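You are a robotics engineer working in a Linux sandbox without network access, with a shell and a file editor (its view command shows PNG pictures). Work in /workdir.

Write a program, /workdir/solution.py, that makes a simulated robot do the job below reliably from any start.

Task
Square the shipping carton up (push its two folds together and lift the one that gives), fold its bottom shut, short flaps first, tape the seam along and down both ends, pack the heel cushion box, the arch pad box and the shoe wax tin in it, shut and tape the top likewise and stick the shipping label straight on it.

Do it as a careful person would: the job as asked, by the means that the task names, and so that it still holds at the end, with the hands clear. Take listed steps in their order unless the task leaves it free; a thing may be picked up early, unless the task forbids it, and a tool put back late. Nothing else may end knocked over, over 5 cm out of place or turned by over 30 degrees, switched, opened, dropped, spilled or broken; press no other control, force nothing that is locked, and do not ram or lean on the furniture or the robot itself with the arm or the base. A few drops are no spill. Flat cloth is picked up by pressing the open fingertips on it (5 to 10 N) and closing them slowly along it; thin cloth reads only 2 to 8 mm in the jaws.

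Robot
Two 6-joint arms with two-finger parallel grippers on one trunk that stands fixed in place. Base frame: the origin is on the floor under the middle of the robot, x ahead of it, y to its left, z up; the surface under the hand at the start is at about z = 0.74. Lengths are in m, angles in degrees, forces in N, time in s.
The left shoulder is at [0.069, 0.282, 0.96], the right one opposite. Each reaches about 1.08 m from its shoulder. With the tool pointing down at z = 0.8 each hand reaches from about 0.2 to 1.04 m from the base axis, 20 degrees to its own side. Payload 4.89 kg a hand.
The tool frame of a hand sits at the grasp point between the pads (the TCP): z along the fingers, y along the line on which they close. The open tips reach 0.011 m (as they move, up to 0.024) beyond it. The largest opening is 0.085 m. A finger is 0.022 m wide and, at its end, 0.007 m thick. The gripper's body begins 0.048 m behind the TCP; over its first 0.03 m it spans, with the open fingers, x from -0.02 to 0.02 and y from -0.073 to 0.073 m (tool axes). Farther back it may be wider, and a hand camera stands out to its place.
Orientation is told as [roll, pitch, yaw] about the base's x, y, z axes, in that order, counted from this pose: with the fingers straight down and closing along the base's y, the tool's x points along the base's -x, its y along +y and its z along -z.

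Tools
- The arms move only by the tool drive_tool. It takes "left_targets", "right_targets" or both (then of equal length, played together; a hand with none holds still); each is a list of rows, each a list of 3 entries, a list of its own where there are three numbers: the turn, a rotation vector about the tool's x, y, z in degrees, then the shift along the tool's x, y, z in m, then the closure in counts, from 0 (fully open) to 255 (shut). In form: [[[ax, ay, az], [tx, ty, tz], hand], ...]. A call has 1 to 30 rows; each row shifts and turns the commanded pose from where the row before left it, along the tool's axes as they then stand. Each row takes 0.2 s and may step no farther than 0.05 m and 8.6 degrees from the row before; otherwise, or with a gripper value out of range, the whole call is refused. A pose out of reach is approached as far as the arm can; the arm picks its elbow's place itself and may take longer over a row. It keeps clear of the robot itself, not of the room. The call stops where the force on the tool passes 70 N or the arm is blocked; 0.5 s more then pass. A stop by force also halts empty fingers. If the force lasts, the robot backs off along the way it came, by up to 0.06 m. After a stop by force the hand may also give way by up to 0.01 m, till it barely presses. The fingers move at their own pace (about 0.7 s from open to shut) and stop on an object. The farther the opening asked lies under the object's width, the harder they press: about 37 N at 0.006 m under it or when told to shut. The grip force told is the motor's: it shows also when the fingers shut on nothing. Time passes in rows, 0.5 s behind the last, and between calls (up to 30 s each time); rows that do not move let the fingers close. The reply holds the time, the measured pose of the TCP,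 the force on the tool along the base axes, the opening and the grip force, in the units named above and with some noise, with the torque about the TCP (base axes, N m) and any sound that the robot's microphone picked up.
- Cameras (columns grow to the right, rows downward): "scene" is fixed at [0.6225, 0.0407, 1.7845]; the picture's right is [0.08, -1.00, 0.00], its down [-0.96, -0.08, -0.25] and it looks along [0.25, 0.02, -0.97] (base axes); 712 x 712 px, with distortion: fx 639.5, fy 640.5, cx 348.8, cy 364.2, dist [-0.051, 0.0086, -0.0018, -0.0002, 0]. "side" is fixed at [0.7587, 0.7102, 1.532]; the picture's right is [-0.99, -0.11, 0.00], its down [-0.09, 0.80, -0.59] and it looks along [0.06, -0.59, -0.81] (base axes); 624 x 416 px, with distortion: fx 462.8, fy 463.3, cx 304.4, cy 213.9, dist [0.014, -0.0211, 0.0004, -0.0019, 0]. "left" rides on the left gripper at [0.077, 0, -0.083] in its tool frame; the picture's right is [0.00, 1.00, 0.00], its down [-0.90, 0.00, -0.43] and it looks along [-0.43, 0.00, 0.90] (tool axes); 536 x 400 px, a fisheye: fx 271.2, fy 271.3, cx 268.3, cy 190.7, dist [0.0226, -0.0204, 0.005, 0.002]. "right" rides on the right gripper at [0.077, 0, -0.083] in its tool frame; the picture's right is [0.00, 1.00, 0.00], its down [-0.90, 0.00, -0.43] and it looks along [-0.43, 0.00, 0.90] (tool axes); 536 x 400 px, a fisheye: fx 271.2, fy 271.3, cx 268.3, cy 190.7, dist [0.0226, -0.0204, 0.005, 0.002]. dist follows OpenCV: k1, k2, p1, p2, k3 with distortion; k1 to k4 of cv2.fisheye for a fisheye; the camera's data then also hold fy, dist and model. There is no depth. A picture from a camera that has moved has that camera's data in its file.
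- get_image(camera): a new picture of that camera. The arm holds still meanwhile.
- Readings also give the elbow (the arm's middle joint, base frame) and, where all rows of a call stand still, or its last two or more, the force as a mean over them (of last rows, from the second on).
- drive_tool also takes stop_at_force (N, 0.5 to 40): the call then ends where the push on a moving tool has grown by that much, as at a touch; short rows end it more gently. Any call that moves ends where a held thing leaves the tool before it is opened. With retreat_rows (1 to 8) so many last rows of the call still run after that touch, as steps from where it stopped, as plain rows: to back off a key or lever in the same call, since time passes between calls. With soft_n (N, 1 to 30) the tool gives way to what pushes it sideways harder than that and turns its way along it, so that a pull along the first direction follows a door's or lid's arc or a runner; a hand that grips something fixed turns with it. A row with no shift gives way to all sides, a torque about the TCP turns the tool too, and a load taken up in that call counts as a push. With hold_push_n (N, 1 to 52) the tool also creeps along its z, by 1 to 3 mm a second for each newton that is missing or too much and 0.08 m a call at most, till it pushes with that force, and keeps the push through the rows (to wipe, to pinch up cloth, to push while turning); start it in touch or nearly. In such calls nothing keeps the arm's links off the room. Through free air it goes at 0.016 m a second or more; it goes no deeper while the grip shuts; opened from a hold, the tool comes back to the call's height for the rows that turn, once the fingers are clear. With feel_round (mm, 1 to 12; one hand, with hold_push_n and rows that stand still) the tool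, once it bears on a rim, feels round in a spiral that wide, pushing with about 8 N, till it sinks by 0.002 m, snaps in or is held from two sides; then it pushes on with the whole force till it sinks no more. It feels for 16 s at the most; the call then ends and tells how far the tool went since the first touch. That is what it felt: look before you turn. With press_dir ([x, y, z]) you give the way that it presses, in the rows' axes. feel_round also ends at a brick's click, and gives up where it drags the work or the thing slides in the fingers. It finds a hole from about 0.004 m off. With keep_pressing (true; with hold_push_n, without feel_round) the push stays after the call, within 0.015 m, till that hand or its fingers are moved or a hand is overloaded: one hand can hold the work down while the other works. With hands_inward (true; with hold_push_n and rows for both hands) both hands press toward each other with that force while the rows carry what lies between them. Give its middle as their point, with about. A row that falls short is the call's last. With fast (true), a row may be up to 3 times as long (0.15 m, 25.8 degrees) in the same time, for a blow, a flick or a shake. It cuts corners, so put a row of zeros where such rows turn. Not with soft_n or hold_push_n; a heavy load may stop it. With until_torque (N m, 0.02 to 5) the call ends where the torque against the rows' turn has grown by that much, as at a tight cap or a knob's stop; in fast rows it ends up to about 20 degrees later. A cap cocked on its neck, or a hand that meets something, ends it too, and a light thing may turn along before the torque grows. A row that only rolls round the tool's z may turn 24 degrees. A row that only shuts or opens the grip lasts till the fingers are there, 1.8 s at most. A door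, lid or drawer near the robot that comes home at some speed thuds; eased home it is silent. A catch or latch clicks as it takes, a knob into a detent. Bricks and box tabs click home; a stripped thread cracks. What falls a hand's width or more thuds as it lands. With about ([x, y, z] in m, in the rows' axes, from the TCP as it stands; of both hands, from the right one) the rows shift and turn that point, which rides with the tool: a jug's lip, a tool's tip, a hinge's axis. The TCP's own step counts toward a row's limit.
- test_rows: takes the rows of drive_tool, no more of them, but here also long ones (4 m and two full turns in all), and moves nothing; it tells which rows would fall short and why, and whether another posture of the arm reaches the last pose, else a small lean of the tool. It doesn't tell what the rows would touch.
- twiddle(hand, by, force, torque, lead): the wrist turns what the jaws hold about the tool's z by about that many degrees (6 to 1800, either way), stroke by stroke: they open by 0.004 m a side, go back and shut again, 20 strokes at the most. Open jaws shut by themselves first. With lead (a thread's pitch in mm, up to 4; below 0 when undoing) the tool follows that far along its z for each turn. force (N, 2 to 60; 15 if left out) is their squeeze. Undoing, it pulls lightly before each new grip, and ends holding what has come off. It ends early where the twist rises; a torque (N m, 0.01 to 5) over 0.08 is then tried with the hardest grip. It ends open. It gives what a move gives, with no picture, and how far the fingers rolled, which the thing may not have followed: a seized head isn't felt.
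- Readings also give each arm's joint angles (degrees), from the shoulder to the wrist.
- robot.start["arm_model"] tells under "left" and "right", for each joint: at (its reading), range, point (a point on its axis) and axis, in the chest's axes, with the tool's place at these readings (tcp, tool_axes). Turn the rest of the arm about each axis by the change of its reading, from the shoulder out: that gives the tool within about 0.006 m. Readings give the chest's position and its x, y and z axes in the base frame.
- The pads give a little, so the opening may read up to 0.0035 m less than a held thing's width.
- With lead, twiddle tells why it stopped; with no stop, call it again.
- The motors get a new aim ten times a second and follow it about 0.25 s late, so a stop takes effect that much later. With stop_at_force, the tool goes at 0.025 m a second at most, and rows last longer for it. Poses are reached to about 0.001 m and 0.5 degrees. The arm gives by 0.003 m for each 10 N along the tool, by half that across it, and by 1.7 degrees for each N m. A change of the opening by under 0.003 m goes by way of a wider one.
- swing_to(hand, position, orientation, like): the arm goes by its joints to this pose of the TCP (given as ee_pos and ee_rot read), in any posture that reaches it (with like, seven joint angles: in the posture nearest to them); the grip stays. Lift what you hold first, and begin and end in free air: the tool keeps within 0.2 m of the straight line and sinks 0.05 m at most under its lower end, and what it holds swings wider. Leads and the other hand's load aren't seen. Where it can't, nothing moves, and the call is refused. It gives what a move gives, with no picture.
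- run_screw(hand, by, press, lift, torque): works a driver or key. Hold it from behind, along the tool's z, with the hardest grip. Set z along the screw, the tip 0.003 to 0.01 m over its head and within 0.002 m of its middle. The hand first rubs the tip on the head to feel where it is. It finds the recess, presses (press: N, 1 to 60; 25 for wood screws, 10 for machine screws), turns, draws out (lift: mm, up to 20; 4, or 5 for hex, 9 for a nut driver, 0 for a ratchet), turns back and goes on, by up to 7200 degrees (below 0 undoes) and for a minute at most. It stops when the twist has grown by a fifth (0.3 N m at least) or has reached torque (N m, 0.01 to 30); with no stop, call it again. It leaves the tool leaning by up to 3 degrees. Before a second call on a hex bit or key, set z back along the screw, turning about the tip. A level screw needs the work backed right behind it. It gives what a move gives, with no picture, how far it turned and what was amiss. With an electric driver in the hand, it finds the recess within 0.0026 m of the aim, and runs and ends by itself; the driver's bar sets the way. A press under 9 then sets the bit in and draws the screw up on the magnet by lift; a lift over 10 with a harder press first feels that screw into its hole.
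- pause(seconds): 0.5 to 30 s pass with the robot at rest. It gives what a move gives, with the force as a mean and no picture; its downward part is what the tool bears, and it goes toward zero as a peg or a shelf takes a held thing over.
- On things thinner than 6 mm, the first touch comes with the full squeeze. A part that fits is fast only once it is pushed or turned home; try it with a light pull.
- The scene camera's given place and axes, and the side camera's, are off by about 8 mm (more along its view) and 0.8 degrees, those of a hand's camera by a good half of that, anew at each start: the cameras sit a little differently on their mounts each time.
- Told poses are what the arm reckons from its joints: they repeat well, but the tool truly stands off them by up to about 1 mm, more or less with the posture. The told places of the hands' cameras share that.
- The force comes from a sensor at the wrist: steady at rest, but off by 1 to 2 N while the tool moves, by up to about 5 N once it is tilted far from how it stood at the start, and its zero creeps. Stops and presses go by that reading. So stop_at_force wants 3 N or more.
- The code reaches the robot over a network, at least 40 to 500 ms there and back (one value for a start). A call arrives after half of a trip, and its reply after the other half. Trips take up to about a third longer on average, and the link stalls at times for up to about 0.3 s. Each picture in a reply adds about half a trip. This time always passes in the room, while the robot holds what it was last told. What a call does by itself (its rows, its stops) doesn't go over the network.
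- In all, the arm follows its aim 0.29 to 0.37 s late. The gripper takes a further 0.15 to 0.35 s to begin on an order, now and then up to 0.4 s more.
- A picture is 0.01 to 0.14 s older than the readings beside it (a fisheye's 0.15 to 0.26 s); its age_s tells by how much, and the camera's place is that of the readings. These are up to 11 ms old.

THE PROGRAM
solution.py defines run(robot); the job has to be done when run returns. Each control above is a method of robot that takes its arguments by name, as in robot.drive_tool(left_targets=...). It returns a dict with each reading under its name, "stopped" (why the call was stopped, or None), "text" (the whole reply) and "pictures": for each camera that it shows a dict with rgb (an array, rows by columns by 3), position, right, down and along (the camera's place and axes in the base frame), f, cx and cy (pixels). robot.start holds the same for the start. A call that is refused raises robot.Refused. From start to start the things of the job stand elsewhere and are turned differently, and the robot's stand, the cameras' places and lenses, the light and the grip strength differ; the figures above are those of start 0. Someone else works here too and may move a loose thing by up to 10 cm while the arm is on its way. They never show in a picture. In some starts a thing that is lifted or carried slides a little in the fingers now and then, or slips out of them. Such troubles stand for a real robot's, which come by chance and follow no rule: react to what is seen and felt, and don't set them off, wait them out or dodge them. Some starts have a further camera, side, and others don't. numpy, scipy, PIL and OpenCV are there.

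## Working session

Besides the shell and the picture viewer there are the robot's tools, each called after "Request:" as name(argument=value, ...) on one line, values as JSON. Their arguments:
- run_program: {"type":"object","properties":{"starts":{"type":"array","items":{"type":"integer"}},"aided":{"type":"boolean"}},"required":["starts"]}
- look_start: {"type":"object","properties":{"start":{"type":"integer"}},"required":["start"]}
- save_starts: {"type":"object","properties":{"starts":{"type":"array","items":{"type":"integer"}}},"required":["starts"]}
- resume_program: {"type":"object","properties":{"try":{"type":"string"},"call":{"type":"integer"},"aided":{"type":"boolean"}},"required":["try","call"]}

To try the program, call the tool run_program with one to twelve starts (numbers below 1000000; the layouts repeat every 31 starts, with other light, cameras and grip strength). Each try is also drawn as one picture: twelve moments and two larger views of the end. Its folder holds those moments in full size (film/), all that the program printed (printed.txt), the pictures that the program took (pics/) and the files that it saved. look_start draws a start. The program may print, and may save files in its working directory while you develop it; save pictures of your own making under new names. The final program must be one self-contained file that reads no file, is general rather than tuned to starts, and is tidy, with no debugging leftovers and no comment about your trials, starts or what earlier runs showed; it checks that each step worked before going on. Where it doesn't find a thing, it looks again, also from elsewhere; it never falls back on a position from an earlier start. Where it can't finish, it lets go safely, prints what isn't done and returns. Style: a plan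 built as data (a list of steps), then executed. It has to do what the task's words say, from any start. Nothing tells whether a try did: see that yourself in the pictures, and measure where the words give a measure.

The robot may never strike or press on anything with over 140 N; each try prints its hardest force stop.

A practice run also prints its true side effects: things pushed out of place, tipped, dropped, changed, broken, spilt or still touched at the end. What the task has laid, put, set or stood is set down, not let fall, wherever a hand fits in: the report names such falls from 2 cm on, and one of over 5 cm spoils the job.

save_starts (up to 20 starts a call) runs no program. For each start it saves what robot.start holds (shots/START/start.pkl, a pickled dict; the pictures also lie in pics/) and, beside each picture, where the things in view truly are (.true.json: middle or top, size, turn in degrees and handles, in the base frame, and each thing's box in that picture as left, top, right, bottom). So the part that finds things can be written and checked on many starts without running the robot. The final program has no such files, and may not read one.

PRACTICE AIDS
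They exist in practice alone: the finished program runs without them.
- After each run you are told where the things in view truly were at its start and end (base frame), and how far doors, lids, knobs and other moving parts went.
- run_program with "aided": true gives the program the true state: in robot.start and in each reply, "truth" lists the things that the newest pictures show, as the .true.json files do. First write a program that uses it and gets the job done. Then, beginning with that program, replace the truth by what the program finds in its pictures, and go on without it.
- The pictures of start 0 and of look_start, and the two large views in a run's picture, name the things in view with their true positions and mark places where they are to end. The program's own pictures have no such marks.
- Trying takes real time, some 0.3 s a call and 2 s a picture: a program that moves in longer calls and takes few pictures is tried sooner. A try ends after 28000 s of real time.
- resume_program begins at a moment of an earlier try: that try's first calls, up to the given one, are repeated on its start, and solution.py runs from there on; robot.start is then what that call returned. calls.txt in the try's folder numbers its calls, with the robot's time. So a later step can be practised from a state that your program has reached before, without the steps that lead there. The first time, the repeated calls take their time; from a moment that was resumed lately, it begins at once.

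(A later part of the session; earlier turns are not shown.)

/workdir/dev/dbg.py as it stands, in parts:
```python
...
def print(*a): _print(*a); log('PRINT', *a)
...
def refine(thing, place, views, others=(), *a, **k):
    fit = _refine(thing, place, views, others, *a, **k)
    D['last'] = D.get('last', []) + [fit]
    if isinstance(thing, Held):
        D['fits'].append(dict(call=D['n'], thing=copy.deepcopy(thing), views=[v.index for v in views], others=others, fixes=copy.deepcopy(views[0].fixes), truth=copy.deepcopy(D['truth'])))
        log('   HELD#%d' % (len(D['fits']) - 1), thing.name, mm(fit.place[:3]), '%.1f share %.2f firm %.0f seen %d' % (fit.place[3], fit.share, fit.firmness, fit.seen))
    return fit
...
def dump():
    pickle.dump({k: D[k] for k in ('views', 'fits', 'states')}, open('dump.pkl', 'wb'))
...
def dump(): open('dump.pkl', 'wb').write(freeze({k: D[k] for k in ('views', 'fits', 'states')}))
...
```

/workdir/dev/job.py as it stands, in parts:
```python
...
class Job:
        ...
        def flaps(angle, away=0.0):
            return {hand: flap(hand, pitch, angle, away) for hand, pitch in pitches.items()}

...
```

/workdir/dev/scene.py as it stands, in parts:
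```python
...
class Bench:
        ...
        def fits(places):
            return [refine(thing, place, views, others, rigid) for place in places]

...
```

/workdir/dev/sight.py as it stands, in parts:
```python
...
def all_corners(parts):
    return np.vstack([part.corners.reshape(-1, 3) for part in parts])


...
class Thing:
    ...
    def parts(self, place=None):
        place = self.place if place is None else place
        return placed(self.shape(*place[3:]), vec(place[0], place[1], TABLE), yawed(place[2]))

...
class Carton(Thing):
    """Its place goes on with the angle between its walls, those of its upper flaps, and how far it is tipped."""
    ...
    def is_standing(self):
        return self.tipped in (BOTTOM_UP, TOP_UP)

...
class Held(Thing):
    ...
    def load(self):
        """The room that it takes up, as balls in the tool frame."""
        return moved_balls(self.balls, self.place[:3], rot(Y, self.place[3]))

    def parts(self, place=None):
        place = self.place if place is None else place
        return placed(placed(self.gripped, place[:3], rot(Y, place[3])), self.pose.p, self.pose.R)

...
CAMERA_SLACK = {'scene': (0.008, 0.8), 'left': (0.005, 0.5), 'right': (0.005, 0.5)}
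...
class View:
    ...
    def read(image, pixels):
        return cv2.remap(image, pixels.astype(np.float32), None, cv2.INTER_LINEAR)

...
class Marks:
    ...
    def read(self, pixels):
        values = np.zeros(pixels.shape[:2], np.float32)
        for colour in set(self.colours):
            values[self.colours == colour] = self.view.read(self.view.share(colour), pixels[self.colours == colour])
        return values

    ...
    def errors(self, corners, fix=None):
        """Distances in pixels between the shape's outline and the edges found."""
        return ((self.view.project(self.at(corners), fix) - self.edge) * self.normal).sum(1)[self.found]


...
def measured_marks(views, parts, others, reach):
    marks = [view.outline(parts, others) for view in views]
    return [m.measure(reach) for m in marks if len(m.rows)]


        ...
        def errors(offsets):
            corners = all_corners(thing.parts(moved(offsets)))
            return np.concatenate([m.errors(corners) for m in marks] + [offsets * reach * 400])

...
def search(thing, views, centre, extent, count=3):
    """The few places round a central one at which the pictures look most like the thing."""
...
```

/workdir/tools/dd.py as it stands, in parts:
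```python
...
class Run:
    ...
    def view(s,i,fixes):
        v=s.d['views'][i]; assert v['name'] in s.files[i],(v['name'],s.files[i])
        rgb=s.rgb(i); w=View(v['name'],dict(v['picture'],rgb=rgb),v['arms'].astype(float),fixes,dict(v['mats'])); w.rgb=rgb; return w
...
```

```bash
cd /workdir; sed -n 350,700p dev/job.py
```

```text
    def see_hold(self, hand):
        """Sees how the thing sits in the hand."""
        held, views = self.held[hand], self.bench.shoot(hand)
        require(self.is_holding(hand), 'the %s has slipped out of the fingers' % held.name)
        held.pose = self.rig.measured(hand)
        fit = refine(held, held.place, views)
        if fit.share < 0.7:
            fit = best_fit(fit, [refine(held, place, views) for place in held.other_shapes()], 0.1)
        if fit.share > 0.5:
            held.place = fit.place
        self.rig.load[hand] = held.load()

    def check_hold(self, hand):
        self.see_hold(hand)
        held = self.held[hand]
        require(np.abs(held.place[:3]).max() < 0.013 and abs(held.place[3]) < held.thing.most_turn,
                'the %s has slid in the fingers' % held.name)

    def set_down(self, hand, pose):
        """Lowers the held thing from over its place until it stands, and opens the fingers as the pose says."""
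        rig, held = self.rig, self.held[hand]
        shut = held.carrying(pose).opened(0.0)
        for force in (3.5, 6):
            touched = not rig.move({hand: shut - Z * 0.012}, step=0.004, stop_at_force=force)
            require(self.is_holding(hand), 'the %s has slipped out of the fingers' % held.name)
            require(touched, 'the %s finds nothing to stand on' % held.name)
            if rig.aim[hand].p[2] < shut.p[2] + 0.005:
                break
        self.held[hand] = rig.load[hand] = None
        del self.homes[held.thing]
        rig.grip(**{hand: pose.o})

    def put_back(self, hand):
        """Sets the held thing down where it was first taken from."""
        rig, held = self.rig, self.held[hand]
        pose, place = self.homes[held.thing]
        rig.travel({OTHER[hand]: PARKED[OTHER[hand]], hand: held.carrying(pose.opened(0.0) + vec(-0.01, 0, 0.11))})
        self.see_hold(hand)
        rig.move(*({hand: held.carrying(pose.opened(0.0) + Z * up)} for up in (0.1, 0.02)), step=0.025)
        self.set_down(hand, pose)
        held.thing.place = place
        self.bench.things.append(held.thing)
        self.bench.map_room()
        rig.move({hand: rig.aim[hand].back(0.08)})

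    # ---- taping

    def take_gun(self):
        self.take('right', self.bench.gun, [GUN_GRASP + Z * GUN_HEIGHT], 0.022, GUN_BALLS + (0, 0, GUN_HEIGHT, 0))

    def return_gun(self):
        if self.bench.gun in self.homes:
            if not self.held['right']:
                self.take_gun()
            self.put_back('right')

    def tape(self):
        """Holds the long flaps shut and runs a strip up one end, along the seam and down the other end."""
        rig, carton, offset = self.rig, self.carton, np.zeros(3)

        def hold(height, o):
            return {'left': touch_pose(vec(0.06, 0, height), Z, leaning(X * 20, X), o).placed(*carton.top())}

        def steady(height, along, lean):
            return {'left': touch_pose(vec(along, -0.07, height), Z, leaning(-Y * lean, -Y)).placed(origin, Q)}

        def roller(way_point):
            return {'right': self.held['right'].carrying(roller_pose(*(way_point + offset)).placed(origin, Q))}

        def roll(way, step):
            rig.move(*(roller(way_point) for way_point in way), step=step, turn=6, dwell=2)

        def lean_on_end(force):
            offset[0] += np.clip(((rig.force('right') - idle_force) @ Q[:, 0] - force) * 0.4, -2.5, 2.5)

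        self.keep_in_place()
        self.take_gun()
        self.bench.approach(carton, hold(0.11, OPEN))
        origin, Q = carton.top()
        rig.move(hold(0.06, OPEN), hold(0.004, 0.065), hold(-0.009, 0.065), step=0.014)
        carton.flaps[:] = FLAPS_SHUT
        self.bench.map_room()

        rig.travel(roller(TAPE_START - X * 25))
        self.check_hold('right')
        roll([TAPE_START - X * 12], 0.012)
        idle_force, idle_torque, reach, push = rig.force('right'), rig.torque('right'), -4.0, 0.0
        while push < 5.6:
            reach += min(4.0, (6.6 - push) * 1.2)
            require(reach < 24, 'the roller does not meet the carton')
            roll([TAPE_START + X * reach], 0.006)
            push = (rig.torque('right') - idle_torque) @ Q[:, 1] / 0.175
        offset[0] = reach - push * 1.2
        roll(TAPE_UP, 0.008)
        require(rig.heard('rip'), 'the tape did not take hold')
        offset[1] = np.clip(((rig.force('right') - idle_force)[2] - 10) * 0.35, -4, 4)
        roll(TAPE_FIRST_HALF, 0.012)

        rest = [roller(way_point) for way_point in TAPE_FIRST_HALF[-1:] + TAPE_SECOND_HALF + (TAPE_END,)]
        spot = rig.choose(product((0, -0.03, 0.03), (15, 25, 35)),
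                          lambda spot: [{**steady(0, *spot), **station} for station in rest], ['carton'])
        rig.move({'left': rig.aim['left'].back(0.04).opened(OPEN) + Q[:, 0] * 0.02})
        rig.travel(steady(0.03, *spot), margin=0.015)
        free_force = rig.force('left')
        rig.move(steady(-0.005, *spot), step=0.012, dwell=2)
        rig.bear_down('left', 20, free_force)

        roll(TAPE_SECOND_HALF, 0.012)
        offset[:2] = offset[0] + offset[1], 0
        roll(TAPE_ROUND_EDGE, 0.005)
        lean_on_end(5.5)
        roll([TAPE_END], 0.008)
        for steepness in (40, 48, 52, 55, 58, 61):
            lean_on_end(5.5 if steepness < 50 else 7)
            roll([TAPE_END + Z * steepness], 0.008)
            if rig.heard('snap'):
                break
        rig.move(roller(TAPE_END + vec(30, 0, steepness)), steady(0.05, *spot), step=0.015)

    def check_tape(self):
        """Looks for flaps that stay shut, and for the strip along the seam and on both end walls."""
        bench, carton, views = self.bench, self.carton, []
        azimuths = {'left': (140, 120, 160), 'right': (300, 285, 270)}
        spots = [(vec(along, 0, 0), Z) for along in np.linspace(-0.1, 0.1, 7)]
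        spots += [(vec(end * HALF_LENGTH, 0, -depth), X * end) for end in (-1, 1) for depth in (0.012, 0.025)]

        def is_taped(spot, normal):
            origin, Q = carton.top()
            points = origin + (spot + np.outer((-0.055, -0.008, 0.008, 0.055), Y)) @ Q.T
            contrasts = [view.tape_contrast(points, Q @ normal) for view in views]
            return max((c for c in contrasts if c is not None), default=1) > 0.12

        for turn in range(3):
            self.rig.travel(bench.viewpoints(carton.top()[0], HANDS, turn, azimuths, 0.26, 0.2))
            views = bench.shoot('scene', *HANDS) + views
            if not bench.locate(carton, views[:3]):
                views = bench.find(carton)
            bench.map_room()
            require(carton.flaps[1] > 80, 'the flaps do not stay shut')
            spots = [spot for spot in spots if not is_taped(*spot)]
            if not spots:
                carton.bottom_shut = True
                return
        raise Failure('the tape does not cover the seam')

    # ---- packing

    def pack(self, name, along, across, inset, camera, lean):
        """Sets an article on the carton's floor, at a place given from its middle; it goes in clear of the wall."""
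        rig, bench, carton, article = self.rig, self.bench, self.carton, self.bench.goods[name]
        width, grasp = article.size[1], Pose(Z * 0.028, leaning(-Y * lean, Y * camera), 0.0)
        turns = range(0, 360, 15) if isinstance(article, Tin) else (90, 270)
        corners = all_corners(article.shape(article.place[3]))

        def stowed(inset=0.0, up=0.0):
            return (grasp + vec(along, across + inset, 2 * BOARD + up)).placed(carton.foot(), carton.top()[1])

        if bench.is_packed(article):
            bench.things.remove(article)
            return bench.map_room()
        self.keep_in_place()
        grasps = sorted((grasp.placed(Z * article.place[3], yawed(turn)) for turn in turns),
                        key=lambda option: np.linalg.norm(turn_between(article.axes() @ option.R, stowed().R)))
        self.take('left', article, grasps, width, np.c_[corners, np.full(len(corners), 0.002)])
        bench.approach(carton, {'left': stowed(inset, 0.215)})
        self.check_hold('left')
        way = stowed(inset, 0.21), stowed(inset, 0.05), stowed(inset, 0.05), stowed(0, 0.048)
        rig.move(*({'left': self.held['left'].carrying(pose)} for pose in way), step=0.025, dwell=1)
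        self.set_down('left', stowed().opened(width + 0.012))
        rig.move({'left': rig.aim['left'] + Z * 0.05}, {'left': stowed(inset / 2, 0.22).opened(width + 0.012)}, step=0.035)

    # ---- labelling

    def label_poses(self):
        """The left hand looks on while the right one holds the label over the carton."""
        watch = self.bench.viewpoints(self.carton.top()[0], ['left'], 0, {'left': (60, 80, 40)}, 0.24, 0.17)
        return {**watch, 'right': laying_pose(60, 0.16, 30).placed(*self.carton.top())}

    def peel_label(self):
        """Pinches the label's free end and peels it off the feeder."""
        rig, bench, feeder = self.rig, self.bench, self.bench.feeder

        def peel(ahead, up, o=0.0, pitch=20):
            point = vec(LABEL_PINCH - LABEL_LENGTH / 2 + ahead, 0, FEEDER_HEIGHT + 0.0005 + up)
            return {'right': pinch_pose(point, X, pitch, o).placed(feeder.foot(), feeder.axes())}

        if feeder not in bench.settled:
            self.keep_in_place()
            bench.approach(feeder, peel(-0.045, 0.002, 0.03, 27), margin=0.015)
            rig.move(peel(0, 0.002, 0.03), step=0.015)
            rig.move(peel(0, 0.006), dwell=4, may_stop=True)
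            rig.move(*(peel(*way) for way in LABEL_PEEL), step=0.012)
            rig.load['right'] = balls_along((0, 0, 0.07), (0, 0, 0.1), 0.05)
            bench.settled.append(feeder)
        rig.travel(self.label_poses())
        if refine(feeder, feeder.place, bench.shoot('scene'), bench.others(feeder)).share > 0.7:
            rig.load['right'] = None
            bench.settled.remove(feeder)
            raise Failure('the label is still on the feeder')

    def lay_label(self):
        """Lays the label along one top flap, from its far edge on, and presses it down."""
        rig, carton = self.rig, self.carton

        def press(along, height, lean):
            return {'left': touch_pose(LABEL_EDGE + vec(along, 0, height), Z, leaning(lean, -X), 0.05).placed(*carton.top())}

        def dabs(*spots):
            return [press(along, height, lean) for along in spots for height in (0.01, -0.004, -0.004, 0.01)]

        if rig.load['right'] is None:
            return
        self.bench.approach(carton, self.label_poses())
        rig.load['right'] = None
        rig.move(*({'right': laying_pose(*way).placed(*carton.top())} for way in LABEL_ARC), step=0.009)
        lean = rig.choose([vec(along, across, 0) for across in (-8, 0, 8, 16) for along in (-8, 0)],
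                          lambda lean: [{**press(along, 0.03, lean), 'right': rig.aim['right']} for along in (0.023, 0.06)],
                          ['carton'], 0.012)
        rig.travel(press(0.023, 0.03, lean), margin=0.015)
        rig.move(*dabs(0.023, 0.06)[:-1], step=0.012)
        loose = rig.aim['right'].opened(0.008) + Z * 0.001
        rig.move({'right': loose}, dwell=3, may_stop=True)
        rig.move({'right': loose.back(0.04)}, {'right': loose.back(0.08) + Z * 0.03}, step=0.008)
        rig.move(press(0.06, 0.01, lean), *dabs(0.095, 0.122), press(0.122, 0.06, lean), step=0.012)

    def check_label(self):
        bench, carton = self.bench, self.carton
        views = bench.find(carton)
        origin, Q = carton.top()
        label = Label('label', *(origin + Q[:, 1] * LABEL_EDGE[1])[:2], carton.place[2] + 90, origin[2] - TABLE + 0.001)
        require(bench.locate(label, views), 'the label is not on the carton')
        require(abs(wrap(label.place[2] - carton.place[2], 90)) < 5, 'the label is not straight')

    # ---- ending, and mending what went wrong

    def withdraw(self):
        self.rig.travel(PARKED)

    def free_hands(self):
        """Takes the hands off whatever they touch, notes what they have lost and puts back what they hold."""
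        rig, bench, retreats = self.rig, self.bench, {}
        rig.pause()
        for hand, held in self.held.items():
            if held and not self.is_holding(hand):
                pose, place = self.homes[held.thing]
                held.thing.elsewhere = [held.thing.place]
                held.thing.place = np.r_[place[:2] + (rig.aim[hand].p - pose.p)[:2], place[2:]]
                self.held[hand] = rig.load[hand] = None
                bench.things.append(held.thing)
                bench.missing.append(held.thing)
            if rig.room_gap(rig.body(hand), ['back']) < 0.02:
                aim = rig.aim[hand] if rig.load[hand] is not None else rig.aim[hand].opened(max(rig.aim[hand].o, 0.01))
                retreats[hand] = max(aim.back(0.04) + Z * 0.02, aim + Z * 0.05, key=lambda pose: min(slack(joints(hand, pose)), 0))
        if retreats:
            rig.move(retreats, step=0.015, may_stop=True)
        for hand in HANDS:
            if self.held[hand]:
                self.put_back(hand)

    def recover(self):
        """After a step has failed, frees the hands and looks anew, from other sides."""
        bench = self.bench
        bench.side += 1
        self.free_hands()
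        if bench.surveyed:
            for thing in dict.fromkeys(bench.missing + [self.carton]):
                bench.find(thing)
                bench.missing = [other for other in bench.missing if other is not thing]

    def let_go(self):
        """Sets down, right where it is, whatever could not be put back."""
        rig = self.rig
        for hand in HANDS:
            if rig.load[hand] is not None:
                rig.move({hand: rig.aim[hand] + Z * (TABLE - rig.aim[hand].p[2])}, stop_at_force=4)
                rig.load[hand] = None
                rig.grip(**{hand: OPEN})
                rig.move({hand: rig.aim[hand] + Z * 0.1}, may_stop=True)


# A step that fails is tried again, after going back by so many steps.
Step = namedtuple('Step', 'title action arguments back tries', defaults=((), 0, 6))

PLAN = [
    Step('find the things on the bench', Job.survey),
    Step('make room at the folds of the carton', Job.make_room),
    Step('push the folds together and lift one', Job.open_up, back=1),
    Step('set the carton square', Job.set_square),
    Step('stand it bottom up', Job.carry, (BOTTOM_UP, 0)),
    Step('turn its bottom seam to the gun', Job.carry, (BOTTOM_UP, WORK_YAW)),
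    Step('fold the short bottom flaps', Job.fold_short_flaps, (125,)),
    Step('fold the long bottom flaps', Job.fold_long_flaps),
    Step('tape the bottom', Job.tape),
    Step('put the gun back', Job.return_gun),
    Step('check the bottom tape', Job.check_tape, back=2, tries=3),
    Step('lay the carton on its side', Job.carry, (TURNED, 0)),
    Step('stand it top up', Job.carry, (TOP_UP, 0)),
    Step('turn its top seam to the gun', Job.carry, (TOP_UP, WORK_YAW)),
    Step('pack the heel cushion box', Job.pack, ('heel cushion box', 0.036, -0.033, 0.009, 1, 3)),
    Step('pack the arch pad box', Job.pack, ('arch pad box', -0.036, -0.022, 0, 1, 4)),
    Step('pack the shoe wax tin', Job.pack, ('shoe wax tin', 0.036, 0.057, -0.012, -1, 12)),
    Step('fold the short top flaps', Job.fold_short_flaps, (120,)),
    Step('fold the long top flaps', Job.fold_long_flaps),
    Step('tape the top', Job.tape),
    Step('put the gun back', Job.return_gun),
    Step('check the top tape', Job.check_tape, back=2, tries=3),
    Step('peel the label off the feeder', Job.peel_label),
    Step('stick the label on', Job.lay_label),
    Step('check the label', Job.check_label, tries=2),
    Step('take the hands away', Job.withdraw),
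]


def run(robot):
    job, troubles = Job(robot), (Failure, ValueError, robot.Refused)
    number, failures, upset = 0, Counter(), False
    while number < len(PLAN):
        step = PLAN[number]
        try:
            if upset:
                job.recover()
                upset = False
            step.action(job, *step.arguments)
            number += 1
        except troubles as trouble:
            print('Could not %s: %s.' % (step.title, trouble))
            failures[number] += 1
            if failures[number] >= step.tries:
                break
            number, upset = number - step.back * (not upset), True
    else:
        print('The carton is packed, taped and labelled.')
        return
    for action in (job.free_hands, job.let_go, job.withdraw):
        with suppress(*troubles):
            action()
    print('Not done: %s.' % '; '.join(step.title for step in PLAN[number:]))
```

```bash
cd /workdir; cat dev/dbg.py; cat tools/dd.py; cat tools/res.py; cat /tmp/a.py; cat /tmp/ed1.py | head -20; ls runs | tail -12
```

```text
# ==== development harness (not part of the final program)
import sys, pickle, copy, base64, zlib, time, traceback
_log = open('log.txt', 'w')
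_print = print
def log(*a): _log.write(' '.join(str(v) for v in a) + '\n'); _log.flush()
def print(*a): _print(*a); log('PRINT', *a)
np.set_printoptions(precision=1, suppress=True, linewidth=200)
FALLBACK = False
RESUME = None
D = dict(n=0, truth={}, views=[], fits=[], states={})
def mm(v): return ' '.join('%.1f' % (x * 1000) for x in v)
def nn(v, f='%.1f'): return ' '.join(f % x for x in v)
def caller():
    f = sys._getframe(2); tag = ''
    while f.f_code.co_name in ('play', 'move', 'travel', 'grip', 'roll', 'approach', 'pause', 'shoot', 'find', 'bear_down', '<listcomp>', 'call', '_shoot'):
        if f.f_code.co_name in ('travel', 'grip', 'approach', 'find'): tag += '/' + f.f_code.co_name[:2]
        f = f.f_back
    return '%s:%d%s' % (f.f_code.co_name, f.f_lineno, tag)
class Spy:
    def __init__(s, robot): s.r = robot; s.start = robot.start; s.Refused = robot.Refused
    def __getattr__(s, name):
        def call(**kw):
            who = caller(); l = getattr(s.r, name)(**kw); D['n'] += 1
            if l.get('truth'):
                for t in l['truth']: D['truth'][t['name']] = t
                D['fresh'] = {t['name'] for t in l['truth']} | D.get('fresh', set())
            if name == 'get_image': return l
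            D['fresh'] = set()
            hs = [h for h in HANDS if h + '_targets' in kw]
            if name == 'pause' and kw['seconds'] < 0.6: return l
            out = '%3d %5.1f %s[%d]' % (D['n'], l['t'], who, len(kw[hs[0] + '_targets']) if hs else 0)
            for h in hs or HANDS:
                out += ' |%s %s F%s o%.1f' % (h[0], nn(np.array(l[h + '_ee_pos']) * 1000, '%.0f'), nn(l[h + '_contact_force']), l[h + '_opening'] * 1000)
            if who.startswith(('take', 'tape')) and 'right' in hs: out += ' T%s g%.0f' % (nn(l['right_ft_torque'], '%.2f'), l['right_grip_force'])
            if l.get('stopped'): out += ' STOP ' + str(l['stopped'])[8:60]
            for ln in l['text'].split('\n'):
                if 'heard' in ln or 'reach' in ln: out += ' ' + ln[:150]
            log(out)
            return l
        return call
def true_place(th):
    T = D['truth']
    if isinstance(th, Carton):
        g = lambda n: T.get('shipping carton ' + n)
        if 'shipping carton' not in D['fresh'] or not (g('back wall') and g('left wall') and g('right wall')): return None
        mid = (np.array(T['shipping carton']['centre']) + g('back wall')['centre']) / 2
        a = np.array(g('left wall')['centre']) - g('right wall')['centre']
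        end = 'bottom' if th.tipped == BOTTOM_UP else 'top'
        fl = [np.mean([(g('%s %s flap' % (s, end)) or {'now': np.nan})['now'] for s in ss]) for ss in (('left', 'right'), ('front', 'back'))] if th.is_standing() else [0, 0]
        return np.r_[mid[:2], np.degrees(np.arctan2(-a[0], a[1])), g('left wall')['now'], fl, th.tipped]
    name = {'tape gun': 'red tape gun', 'label feeder': 'shipping label', 'label': 'shipping label'}.get(th.name, th.name)
    if name not in D['fresh']: return None
    t = T[name]; c = np.array(t['centre']); y = t['yaw']
    if isinstance(th, Gun): c = c - yawed(y) @ vec(-0.1425, 0.0515, 0)
    if isinstance(th, Label): y += 90
    if isinstance(th, Feeder) and abs(c[2] - 0.815) > 0.003: return None
    y = th.place[2] + wrap(y - th.place[2], 180 if not isinstance(th, Gun) else 360)
    if isinstance(th, Tin): y = th.place[2]
    return np.r_[c[:2], y, th.place[3:]]
def tell():
    o = []
    for n, t in D['truth'].items():
        if n not in D['fresh']: continue
        m = n.replace('shipping ', '').replace('carton ', '')
        if 'now' in t:
            if abs(t['now']) > 0.6 and 'back wall' not in m and 'right wall' not in m: o.append('%s=%.0f' % (''.join(w[0] for w in m.split()), t['now']))
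        elif n == 'shipping carton': o.append('z%.0f tilt%s' % (t['centre'][2] * 1000, t.get('tilt')))
    return ' '.join(sorted(o))
_View = View.__init__
def _view_init(self, name, picture, arms, fixes, mats):
    self.index = len(D['views'])
    D['views'].append(dict(name=name, call=D['n'], picture={k: v for k, v in picture.items() if k != 'rgb'}, arms=arms.astype(np.float32), mats=dict(mats)))
    _View(self, name, picture, arms, fixes, mats)
View.__init__ = _view_init
_refine = refine
def refine(thing, place, views, others=(), *a, **k):
    fit = _refine(thing, place, views, others, *a, **k)
    D['last'] = D.get('last', []) + [fit]
    if isinstance(thing, Held):
        D['fits'].append(dict(call=D['n'], thing=copy.deepcopy(thing), views=[v.index for v in views], others=others, fixes=copy.deepcopy(views[0].fixes), truth=copy.deepcopy(D['truth'])))
        log('   HELD#%d' % (len(D['fits']) - 1), thing.name, mm(fit.place[:3]), '%.1f share %.2f firm %.0f seen %d' % (fit.place[3], fit.share, fit.firmness, fit.seen))
    return fit
_locate = Bench.locate
def locate(self, thing, views, *a, **k):
    D['last'] = []; before = thing.place.copy(); c0 = time.process_time()
    rec = dict(call=D['n'], thing=copy.deepcopy(thing), views=[v.index for v in views], others=self.others(thing), fixes=copy.deepcopy(self.fixes), args=(a, k))
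    ok = _locate(self, thing, views, *a, **k)
    tp = true_place(thing); rec.update(true=tp, result=thing.place.copy(), ok=ok); D['fits'].append(rec)
    fit = next((f for f in D['last'] if f.place is thing.place), None) or max(D['last'], key=lambda f: f.share)
    out = '   %s#%d %s %s %s | sh %.2f fm %.0f n %d fits %d cpu %.1f' % ('loc' if ok else 'NOTFOUND', len(D['fits']) - 1, thing.name[:9], mm(thing.place[:2]), nn(thing.place[2:] * ([1, 1000] if len(thing.place) == 4 else 1)), fit.share, fit.firmness, fit.seen, len(D['last']), time.process_time() - c0)
    bad = False
    if tp is not None:
        e = thing.place - tp; out += ' | err %s %s' % (mm(e[:2]), nn(e[2:6] if isinstance(thing, Carton) else e[2:3]))
        bad = np.linalg.norm(e[:2]) > 0.007 or abs(e[2]) > 4 or (isinstance(thing, Carton) and (abs(e[3]) > 6 or np.abs(e[4:6]).max() > 25))
        if isinstance(thing, Carton): out += ' ' + tell()
        if bad: out += ' BAD'
        if FALLBACK and (bad or (not ok and not k.get('region'))): thing.place = tp; ok = True; out += ' ->truth'
    if bad or not ok or isinstance(thing, Carton) or not any(thing is t for t in self.things) or np.linalg.norm(thing.place[:2] - before[:2]) > 0.003: log(out)
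    return ok
Bench.locate = locate
_contrast = View.tape_contrast
def _tc(self, points, normal):
    c = _contrast(self, points, normal); D.setdefault('tc', []).append('%s%s' % ('|' * (self.name == 'scene'), '-' if c is None else '%.0f' % (c * 100))); return c
View.tape_contrast = _tc
_require = require
def require(condition, complaint):
    _require(condition, complaint)
_choose = Rig.choose
def choose(self, options, stations, ignore=(), enough=0.02):
    o = _choose(self, options, stations, ignore, enough)
    if not isinstance(o, Pose) and self.leeway(stations(o), ignore) < 0.02: log('      choose', o if not isinstance(o, tuple) else [v for v in o if np.isscalar(v)], '%.3f' % self.leeway(stations(o), ignore))
    return o
Rig.choose = choose
def dump():
    pickle.dump({k: D[k] for k in ('views', 'fits', 'states')}, open('dump.pkl', 'wb'))
class _P(pickle.Pickler):
    def persistent_id(s, o):
        if isinstance(o, Spy): return 'robot'
        if isinstance(o, type) and globals().get(o.__name__) is o and o.__module__ == Job.__module__: return 'cls:' + o.__name__
        if isinstance(o, dict) and 'pictures' in o and 'left_ee_pos' in o: return 'reading'
def freeze(o):
    import io; b = io.BytesIO(); _P(b).dump(o); return b.getvalue()
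def thaw(b, robot=None):
    import io
    class U(pickle.Unpickler):
        def persistent_load(s, i): return robot if i == 'robot' else robot and robot.start if i == 'reading' else globals()[i[4:]]
    return U(io.BytesIO(b)).load()
def dump(): open('dump.pkl', 'wb').write(freeze({k: D[k] for k in ('views', 'fits', 'states')}))
def _watched(number, step):
    def action(job, *a):
        D['states'][D['n']] = (number, freeze(job)); dump()
        log('== step', number, step.title, 'after call', D['n'])
        try: return step.action(job, *a)
        except Exception as e:
            log('FAILURE', e, [(f.name, f.lineno) for f in traceback.extract_tb(e.__traceback__)][1:]); raise
        finally:
            if D.get('tc'): log('   tape', ' '.join(D.pop('tc')))
    return step._replace(action=action)
PLAN = [_watched(i, s) for i, s in enumerate(PLAN)]
_run, _Job = run, Job.__init__
def run(robot):
    global PLAN
    spy = Spy(robot)
    if RESUME:
        D['n'], number, blob = pickle.loads(zlib.decompress(base64.b64decode(RESUME)))
        def init(self, robot):
            _Job(self, robot); self.__dict__.update(thaw(blob, spy).__dict__)
        Job.__init__ = init; PLAN = PLAN[number:]
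    if globals().get('LAST_STEP'): PLAN = PLAN[:len(PLAN) - (STEPS - 1 - LAST_STEP)]
    try: _run(spy)
    except Exception: log(traceback.format_exc()); raise
    finally: dump()
STEPS = len(PLAN)
# helpers to replay the vision of a logged run: R=Run('029_start2'); R.view(i); R.fit(i)
import pickle,io,sys,glob,os,time,copy
exec(compile(''.join(open('/workdir/dev/%s.py'%n).read() for n in('core','sight','scene','job')),'solution.py','exec'))
np.set_printoptions(precision=1,suppress=True,linewidth=200)
def thaw(b):
    class U(pickle.Unpickler):
        def persistent_load(s,i): return None if i in('robot','reading') else globals()[i[4:]]
    return U(io.BytesIO(b)).load()
class Run:
    def __init__(s,name):
        s.name=name; s.dir='/workdir/runs/'+name; s.d=thaw(open(s.dir+'/dump.pkl','rb').read()); s.cache={}
        s.files=sorted((f for f in glob.glob(s.dir+'/pics/*.png') if '/000_' not in f),key=lambda f:int(os.path.basename(f).split('_')[0]))
        s.files=s.files[-len(s.d['views']):]; s.fits=s.d['fits']
    def index(s,call): return [i for i,v in enumerate(s.d['views']) if v['call']>=call][0]
    def rgb(s,i): return cv2.imread(s.files[i])[...,::-1].copy()
    def view(s,i,fixes):
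        v=s.d['views'][i]; assert v['name'] in s.files[i],(v['name'],s.files[i])
        rgb=s.rgb(i); w=View(v['name'],dict(v['picture'],rgb=rgb),v['arms'].astype(float),fixes,dict(v['mats'])); w.rgb=rgb; return w
    def fit(s,i):
        f=s.fits[i]; return copy.deepcopy(f['thing']),[s.view(j,f['fixes']) for j in f['views']],f['others'],f
def draw(view,parts,others=(),reach=0.004,scale=2):
    im=cv2.resize(view.rgb,None,fx=scale,fy=scale,interpolation=cv2.INTER_CUBIC).astype(np.float32)
    im*=0.6+0.4*cv2.resize(view.free,im.shape[1::-1])[...,None]; im=im.clip(0,255).astype(np.uint8)
    for m in measured_marks([view],parts,others,reach) if parts else ():
        for p,e,f,s in zip(view.project(m.points),m.edge,m.found,m.seen):
            P=lambda q:(int((q[0]+.5)*scale*16-8),int((q[1]+.5)*scale*16-8))
            if abs(p).max()>3000: continue
            cv2.circle(im,P(p),20,(255,255,255) if f else (255,0,0) if s else (0,0,255),-1,cv2.LINE_AA,4)
            if f: cv2.circle(im,P(e),14,(255,0,255),-1,cv2.LINE_AA,4)
    return im
def montage(ims,cols,name='a'):
    h=max(i.shape[0] for i in ims); w=max(i.shape[1] for i in ims)
    ims=[np.pad(i,((0,h-i.shape[0]),(0,w-i.shape[1]),(0,0))) for i in ims]
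    while len(ims)%cols: ims.append(ims[0]*0)
    cv2.imwrite(f'/workdir/v/{name}.png',np.vstack([np.hstack(ims[i:i+cols]) for i in range(0,len(ims),cols)])[...,::-1])
def around(view,im,P,half,scale=2):
    u=(view.project(P)*scale).astype(int); im=np.pad(im,((half*3,half*3),(half*3,half*3),(0,0))); u=np.clip(u,-half,np.array(im.shape[1::-1])-5*half)+half*3
    return im[u[1]-half:u[1]+half,u[0]-half:u[0]+half]
def rectify(view,origin,u,v,ur,vr,res=0.0005):
    U,V=np.meshgrid(np.arange(*ur,res),np.arange(*vr,res)); P=origin+U[...,None]*u+V[...,None]*v
    im=cv2.remap(view.rgb,view.project(P).astype(np.float32),None,cv2.INTER_CUBIC)
    for t in np.arange(np.ceil(vr[0]*100),vr[1]*100): im[int((t/100-vr[0])/res),:8 if t%5 else 20]=(255,255,255)
    return im
def walls(R,i,which=(1,2)):
    th,views,others,f=R.fit(i); th.place=f['true'] if f['true'] is not None else f['result']; o,Q=th.top(); ims=[]
    for v,end in zip([views[k] for k in which],(1,-1)): ims.append(rectify(v,o+Q[:,0]*end*HALF_LENGTH,Q[:,1],-Z,(-0.07,0.07),(-0.02,0.125)))
    return ims+[rectify(views[which[0]],o,Q[:,1],Q[:,0],(-0.14,0.14),(-0.145,0.145),0.001)]
# res.py run_dir call [last_step]: builds solution.py that resumes from the step that began after that call
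import sys,pickle,io,zlib,base64,subprocess
class U(pickle.Unpickler):
    def persistent_load(s,i): return type('C',(),{'__new__':lambda c,*a:object.__new__(c)})
d=U(open('/workdir/runs/%s/dump.pkl'%sys.argv[1],'rb')).load(); n=int(sys.argv[2]); number,blob=d['states'][n]
open('/tmp/resume.py','w').write('RESUME=%r\n'%base64.b64encode(zlib.compress(pickle.dumps((n,number,blob)))).decode()+('LAST_STEP=%s\n'%sys.argv[3] if len(sys.argv)>3 else ''))
subprocess.run(['/workdir/tools/mk.sh','dev/dbg.py','/tmp/resume.py']); print('step',number)
exec(open('/workdir/tools/dd.py').read())
def conv(th):
    th.elsewhere=[]
    if isinstance(th,Carton): th.place=np.r_[th.place,th.__dict__.pop('tipped',0)]
R=Run('029_start0'); ims=[]
for i in (47,75,100):
    th,views,o,f=R.fit(i); conv(th); th.place[:6]=f['true']
    for v in views:
        if len(ims)<8: ims.append(around(v,draw(v,th.parts(),o,scale=1.5),th.middle(),230,1.5))
montage(ims,4)
print({k:np.round(v*[1000,1000,1000,1,1,1],2) for k,v in f['fixes'].items()})
import re
def sub(path, pairs):
    s=open(path).read()
    for a,b in pairs:
        assert s.count(a)==1,(path,s.count(a),a)
        s=s.replace(a,b)
    open(path,'w').write(s)
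027_start29
027_start3
027_start8
027_start9
028_start0
028_start2
028_start22
028_start8
029_start0
029_start2
029_start22
029_start3
```

```bash
cd /workdir; cat > /tmp/cal1.py <<'EOF'
exec(open('/workdir/tools/dd.py').read())
def conv(th):
    th.elsewhere=[]
    if isinstance(th,Carton) and len(th.place)==6: th.place=np.r_[th.place,th.__dict__.pop('tipped',0)]
names=['left','right','scene']
F=lambda fx:' | '.join(n[0]+' '+' '.join('%.1f'%v for v in fx[n][:3]*1000)+' / '+' '.join('%.2f'%v for v in fx[n][3:]) for n in names)
scale=np.array([np.repeat(CAMERA_SLACK[n],3) for n in names])
for run in ('029_start0','029_start2','029_start3','029_start22'):
    R=Run(run); fixes={n:np.zeros(6) for n in names}; S=[]
    for i,f in enumerate(R.fits):
        if isinstance(f['thing'],Carton) and f.get('true') is not None and not f['args'][1].get('rigid') and len(f['views'])==3:
            th=copy.deepcopy(f['thing']); conv(th); th.place[:6]=f['true'][:6]
            if th.is_standing() and th.flaps[1]>20 and th.flaps[1]<80: continue
            S.append((th,[R.view(j,fixes) for j in f['views']],f['others']))
    print(run,len(S)); print(' used ',F(R.fits[-1]['fixes']))
    state=np.zeros(18)
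    for reach in (0.02,0.008,0.004,0.003):
        M=[(all_corners(th.parts()),measured_marks(v,th.parts(),o,reach)) for th,v,o in S]
        def err(s):
            t=dict(zip(names,s.reshape(-1,6)*scale))
            return np.concatenate([m.errors(c,t[m.view.name]) for c,ms in M for m in ms]+[s*1.0])
        r=least_squares(err,state,loss='soft_l1',f_scale=reach*150,max_nfev=8,x_scale='jac'); state=r.x
        fixes.update(zip(names,state.reshape(-1,6)*scale))
    print(' truth',F(fixes),'median',np.median(np.abs(r.fun)).round(2))
    pickle.dump(fixes,open('/tmp/fix_%s.pkl'%run,'wb'))
EOF
time python3 /tmp/cal1.py
```

```text
029_start0 22
 used  l 1.1 6.8 0.3 / -0.28 -0.24 -0.36 | r 0.4 -3.8 14.2 / 0.36 -0.50 -0.08 | s 33.9 -2.1 -3.1 / 0.41 1.97 0.17
 truth l 1.5 3.6 -3.5 / 0.27 -0.20 -0.31 | r 1.4 -1.9 10.0 / 0.16 -0.32 -0.09 | s 3.7 -5.7 -7.6 / 0.57 0.41 0.43 median 0.52
029_start2 24
 used  l 0.8 -1.9 9.5 / -0.00 0.20 -0.11 | r -3.3 1.2 -7.4 / 0.50 -0.46 0.21 | s 18.8 -6.2 1.3 / 0.40 0.76 -0.12
 truth l -0.2 -4.8 6.6 / 0.47 0.07 -0.20 | r -1.0 3.2 -10.0 / 0.26 -0.14 0.32 | s 0.0 -9.0 -1.3 / 0.54 -0.19 0.03 median 0.5
029_start3 10
 used  l -3.6 4.5 -5.6 / -0.01 0.12 0.43 | r 0.4 -0.5 9.5 / 0.45 -0.73 -0.35 | s 7.0 -8.0 5.2 / 1.06 -0.17 -0.13
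 truth l -5.2 2.1 -9.2 / 0.34 -0.08 0.47 | r 0.2 -0.6 7.2 / 0.51 -0.96 -0.21 | s -2.9 -6.8 0.7 / 1.06 -0.54 -0.03 median 0.48
029_start22 13
 used  l -1.8 1.2 -2.1 / -0.50 -0.08 0.89 | r 1.4 -0.7 -0.1 / 0.09 -0.31 -0.38 | s 16.8 -17.4 0.4 / 0.49 0.01 0.41
 truth l -1.8 -3.6 -3.6 / 0.10 0.09 0.69 | r 1.7 1.1 -2.9 / -0.24 -0.29 -0.39 | s 10.6 -13.9 -2.7 / 0.35 -0.37 0.38 median 0.47
real	0m17.783s
user	0m22.051s
sys	0m0.821s
```

```bash
cd /workdir; cat > /tmp/cal2.py <<'EOF'
exec(open('/workdir/tools/dd.py').read())
def conv(th):
    th.elsewhere=[]
    if isinstance(th,Carton) and len(th.place)==6: th.place=np.r_[th.place,th.__dict__.pop('tipped',0)]
names=['left','right','scene']
F=lambda fx:' | '.join(n[0]+' '+' '.join('%.1f'%v for v in fx[n][:3]*1000)+' / '+' '.join('%.2f'%v for v in fx[n][3:]) for n in names)
scale=np.array([np.repeat(CAMERA_SLACK[n],3) for n in names])
def cal(S,fixes,w,nfree):
    # S: list of (carton, views, others); joint fit
    cs=[copy.deepcopy(c) for c,v,o in S]
    unit_=np.array([1,1,1,1,1,1.])
    ks=[nfree if not c.is_standing() else 6 for c in cs]; idx=np.cumsum([18]+ks)
    state=np.r_[np.zeros(18),np.concatenate([c.place[:k] for c,k in zip(cs,ks)])]
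    for n in names: fixes[n]=np.zeros(6)
    for reach in (0.02,0.008,0.004,0.003):
        M=[measured_marks(v,c.parts(),o,reach) for c,(_,v,o) in zip(cs,S)]
        def err(s):
            t=dict(zip(names,s[:18].reshape(-1,6)*scale)); out=[s[:18]*w]
            for c,k,a,ms in zip(cs,ks,idx,M):
                co=all_corners(c.parts(np.r_[s[a:a+k],c.place[k:]])); out+=[m.errors(co,t[m.view.name]) for m in ms]
            return np.concatenate(out)
        def err2(s):
            e=err(s); f=reach*150; x=e[18:]; e[18:]=np.sign(x)*f*np.sqrt(2*(np.sqrt(1+(x/f)**2)-1)); return e
        state=least_squares(err2,state,max_nfev=8,x_scale='jac').x
        fixes.update(zip(names,state[:18].reshape(-1,6)*scale))
        for c,k,a in zip(cs,ks,idx): c.place[:k]=state[a:a+k]
    return cs
for run in ('029_start0','029_start2','029_start3','029_start22'):
    R=Run(run); fixes={n:np.zeros(6) for n in names}; S=[]
    for i,f in enumerate(R.fits):
        if isinstance(f['thing'],Carton) and f.get('true') is not None:
            th=copy.deepcopy(f['thing']); conv(th); th.place[:6]=f['true'][:6]
            if np.isnan(th.place).any(): continue
            S.append((th,[R.view(j,fixes) for j in f['views']],f['others'],f['args'][1].get('rigid',False)))
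    sv=[R.view(j,fixes) for j in range(7)]
    c0=Carton('carton',0.8,0.03,0,2,0,0,0); c0.place=search(c0,sv[:3],c0.place,(0.14,0.26),1)[0]
    def ev(tag):
        E=[]
        for th,v,o,rg in S[::2]:
            f=refine(th,th.place,v,o,rg); e=f.place-th.place; E.append((np.hypot(*e[:2])*1000,abs(e[2]),f.share))
        E=np.array(E); print('  %-10s err %.1f max %.1f yaw %.2f share %.2f min %.2f  '%(tag,E[:,0].mean(),E[:,0].max(),E[:,1].mean(),E[:,2].mean(),E[:,2].min()),F(fixes),flush=True)
    print(run,len(S))
    fixes.update(pickle.load(open('/tmp/fix_%s.pkl'%run,'rb'))); ev('truth')
    fixes.update(R.fits[-1]['fixes']); ev('used')
    for w,k in ((2,3),(4,3),(2,4),(4,4)):
        cs=cal([(c0,sv,())],fixes,w,k); ev('w%g k%d %.1f'%(w,k,cs[0].place[3]))
    st=[s[:3] for s in S if s[0].is_standing() and not s[3]][:2]
    for w in (2,):
        t=time.time(); cs=cal([(c0,sv,())]+st,fixes,w,4); ev('+stand %.1fs'%(time.time()-t))
EOF
time python3 /tmp/cal2.py
```

```text
029_start0 29
  truth      err 1.3 max 11.4 yaw 0.14 share 0.81 min 0.10   l 1.5 3.6 -3.5 / 0.27 -0.20 -0.31 | r 1.4 -1.9 10.0 / 0.16 -0.32 -0.09 | s 3.7 -5.7 -7.6 / 0.57 0.41 0.43
  used       err 2.7 max 9.5 yaw 0.42 share 0.69 min 0.12   l 1.1 6.8 0.3 / -0.28 -0.24 -0.36 | r 0.4 -3.8 14.2 / 0.36 -0.50 -0.08 | s 33.9 -2.1 -3.1 / 0.41 1.97 0.17
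  w2 k3 2.0  err 1.7 max 9.6 yaw 0.20 share 0.77 min 0.11   l 1.3 5.6 0.3 / -0.13 -0.20 -0.40 | r 1.0 -2.8 13.8 / 0.23 -0.42 -0.11 | s 2.9 -0.6 -2.6 / 0.33 0.35 0.38
  w4 k3 2.0  err 1.8 max 10.7 yaw 0.28 share 0.78 min 0.11   l 1.5 4.3 0.5 / 0.01 -0.15 -0.40 | r 2.1 -1.4 12.9 / 0.08 -0.29 -0.10 | s 0.3 0.7 -2.2 / 0.28 0.20 0.29
  w2 k4 2.6  err 1.8 max 10.7 yaw 0.22 share 0.78 min 0.11   l 2.0 6.1 -0.6 / -0.09 -0.13 -0.37 | r 2.0 -0.7 13.0 / 0.07 -0.30 -0.11 | s 2.5 -1.0 -3.2 / 0.34 0.32 0.33
  w4 k4 2.8  err 1.9 max 11.2 yaw 0.26 share 0.78 min 0.10   l 2.1 4.8 -0.7 / 0.07 -0.09 -0.37 | r 2.7 0.0 12.3 / 0.00 -0.22 -0.10 | s 0.2 0.5 -2.9 / 0.27 0.19 0.28
  +stand 2.1s err 1.9 max 12.5 yaw 0.28 share 0.78 min 0.10   l 4.1 5.0 -1.2 / 0.01 0.08 -0.28 | r 2.2 -0.0 12.6 / -0.02 -0.28 -0.15 | s 3.1 -8.1 -4.1 / 0.73 0.36 0.23
029_start2 31
  truth      err 0.8 max 1.6 yaw 0.15 share 0.88 min 0.75   l -0.2 -4.8 6.6 / 0.47 0.07 -0.20 | r -1.0 3.2 -10.0 / 0.26 -0.14 0.32 | s 0.0 -9.0 -1.3 / 0.54 -0.19 0.03
  used       err 1.2 max 2.6 yaw 0.34 share 0.81 min 0.68   l 0.8 -1.9 9.5 / -0.00 0.20 -0.11 | r -3.3 1.2 -7.4 / 0.50 -0.46 0.21 | s 18.8 -6.2 1.3 / 0.40 0.76 -0.12
  w2 k3 2.0  err 0.9 max 2.4 yaw 0.28 share 0.84 min 0.72   l 0.6 -1.8 9.3 / -0.02 0.18 -0.12 | r -2.8 1.7 -7.4 / 0.44 -0.41 0.19 | s 3.1 -1.2 2.3 / 0.15 -0.05 -0.01
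  w4 k3 2.0  err 0.9 max 2.5 yaw 0.31 share 0.84 min 0.72   l 0.2 -1.5 8.9 / -0.06 0.13 -0.12 | r -1.8 2.4 -7.3 / 0.35 -0.32 0.17 | s 1.5 -0.1 2.1 / 0.09 -0.13 -0.02
  w2 k4 2.1  err 0.8 max 2.4 yaw 0.28 share 0.85 min 0.73   l 0.7 -1.8 9.2 / 0.01 0.20 -0.12 | r -2.5 1.9 -7.6 / 0.43 -0.37 0.20 | s 3.0 -1.3 2.1 / 0.15 -0.06 -0.02
  w4 k4 2.2  err 0.9 max 2.5 yaw 0.31 share 0.84 min 0.72   l 0.3 -1.5 8.6 / -0.03 0.15 -0.13 | r -1.6 2.6 -7.5 / 0.35 -0.29 0.19 | s 1.5 -0.1 1.9 / 0.09 -0.13 -0.03
  +stand 2.2s err 0.8 max 1.8 yaw 0.21 share 0.87 min 0.74   l 1.7 -2.4 7.8 / 0.12 0.31 -0.10 | r -1.0 4.2 -8.7 / 0.22 -0.22 0.21 | s -0.3 -10.0 0.2 / 0.61 -0.21 -0.12
029_start3 11
  truth      err 0.7 max 1.2 yaw 0.09 share 0.91 min 0.86   l -5.2 2.1 -9.2 / 0.34 -0.08 0.47 | r 0.2 -0.6 7.2 / 0.51 -0.96 -0.21 | s -2.9 -6.8 0.7 / 1.06 -0.54 -0.03
  used       err 1.9 max 2.6 yaw 0.38 share 0.87 min 0.83   l -3.6 4.5 -5.6 / -0.01 0.12 0.43 | r 0.4 -0.5 9.5 / 0.45 -0.73 -0.35 | s 7.0 -8.0 5.2 / 1.06 -0.17 -0.13
  w2 k3 2.0  err 1.6 max 2.4 yaw 0.45 share 0.88 min 0.84   l -3.3 3.8 -5.4 / 0.07 0.17 0.39 | r 1.2 0.2 9.3 / 0.36 -0.62 -0.37 | s 2.4 0.6 5.3 / 0.67 -0.38 -0.15
  w4 k3 2.0  err 1.6 max 2.3 yaw 0.53 share 0.88 min 0.83   l -3.0 3.1 -5.1 / 0.16 0.22 0.34 | r 2.5 1.0 8.7 / 0.27 -0.47 -0.34 | s 2.1 2.0 4.6 / 0.61 -0.40 -0.17
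  w2 k4 2.2  err 1.6 max 2.4 yaw 0.48 share 0.88 min 0.83   l -3.1 3.6 -5.6 / 0.12 0.19 0.39 | r 1.5 0.4 9.0 / 0.36 -0.58 -0.36 | s 2.2 0.6 5.0 / 0.67 -0.39 -0.16
  w4 k4 2.3  err 1.5 max 2.3 yaw 0.56 share 0.88 min 0.82   l -2.7 3.0 -5.5 / 0.21 0.25 0.34 | r 2.8 1.3 8.3 / 0.27 -0.43 -0.32 | s 2.0 2.0 4.3 / 0.61 -0.41 -0.19
  +stand 2.5s err 1.4 max 2.5 yaw 0.32 share 0.91 min 0.86   l -1.9 3.1 -6.5 / 0.18 0.29 0.44 | r 2.2 1.8 8.6 / 0.23 -0.52 -0.37 | s -4.0 -10.8 4.0 / 1.19 -0.65 -0.15
029_start22 15
  truth      err 0.6 max 1.2 yaw 0.13 share 0.86 min 0.72   l -1.8 -3.6 -3.6 / 0.10 0.09 0.69 | r 1.7 1.1 -2.9 / -0.24 -0.29 -0.39 | s 10.6 -13.9 -2.7 / 0.35 -0.37 0.38
  used       err 1.5 max 2.4 yaw 0.18 share 0.82 min 0.62   l -1.8 1.2 -2.1 / -0.50 -0.08 0.89 | r 1.4 -0.7 -0.1 / 0.09 -0.31 -0.38 | s 16.8 -17.4 0.4 / 0.49 0.01 0.41
  w2 k3 2.0  err 1.3 max 2.1 yaw 0.21 share 0.81 min 0.59   l -1.6 0.4 -2.0 / -0.39 -0.04 0.83 | r 1.8 -0.4 -0.2 / 0.06 -0.27 -0.39 | s 6.7 -5.9 0.6 / -0.09 -0.51 0.49
  w4 k3 2.0  err 1.4 max 2.1 yaw 0.21 share 0.81 min 0.58   l -1.4 -0.7 -1.9 / -0.25 0.02 0.68 | r 2.3 -0.3 -0.4 / 0.03 -0.20 -0.39 | s 4.6 -2.9 0.5 / -0.24 -0.63 0.37
  w2 k4 2.3  err 1.5 max 2.2 yaw 0.21 share 0.81 min 0.60   l -1.3 0.5 -2.5 / -0.37 -0.01 0.84 | r 2.2 0.8 -0.5 / -0.05 -0.22 -0.40 | s 6.2 -5.9 0.4 / -0.09 -0.53 0.49
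  w4 k4 2.2  err 1.5 max 2.1 yaw 0.21 share 0.81 min 0.60   l -1.2 -0.6 -2.2 / -0.24 0.03 0.70 | r 2.4 0.3 -0.6 / -0.01 -0.18 -0.39 | s 4.5 -3.0 0.3 / -0.24 -0.64 0.37
  +stand 2.5s err 1.1 max 1.8 yaw 0.11 share 0.86 min 0.65   l -0.9 -2.6 -3.3 / -0.04 0.09 0.79 | r 1.5 1.2 -1.6 / -0.15 -0.28 -0.50 | s 8.4 -15.9 -1.3 / 0.46 -0.44 0.33
real	1m12.557s
user	1m29.489s
sys	0m0.559s
```

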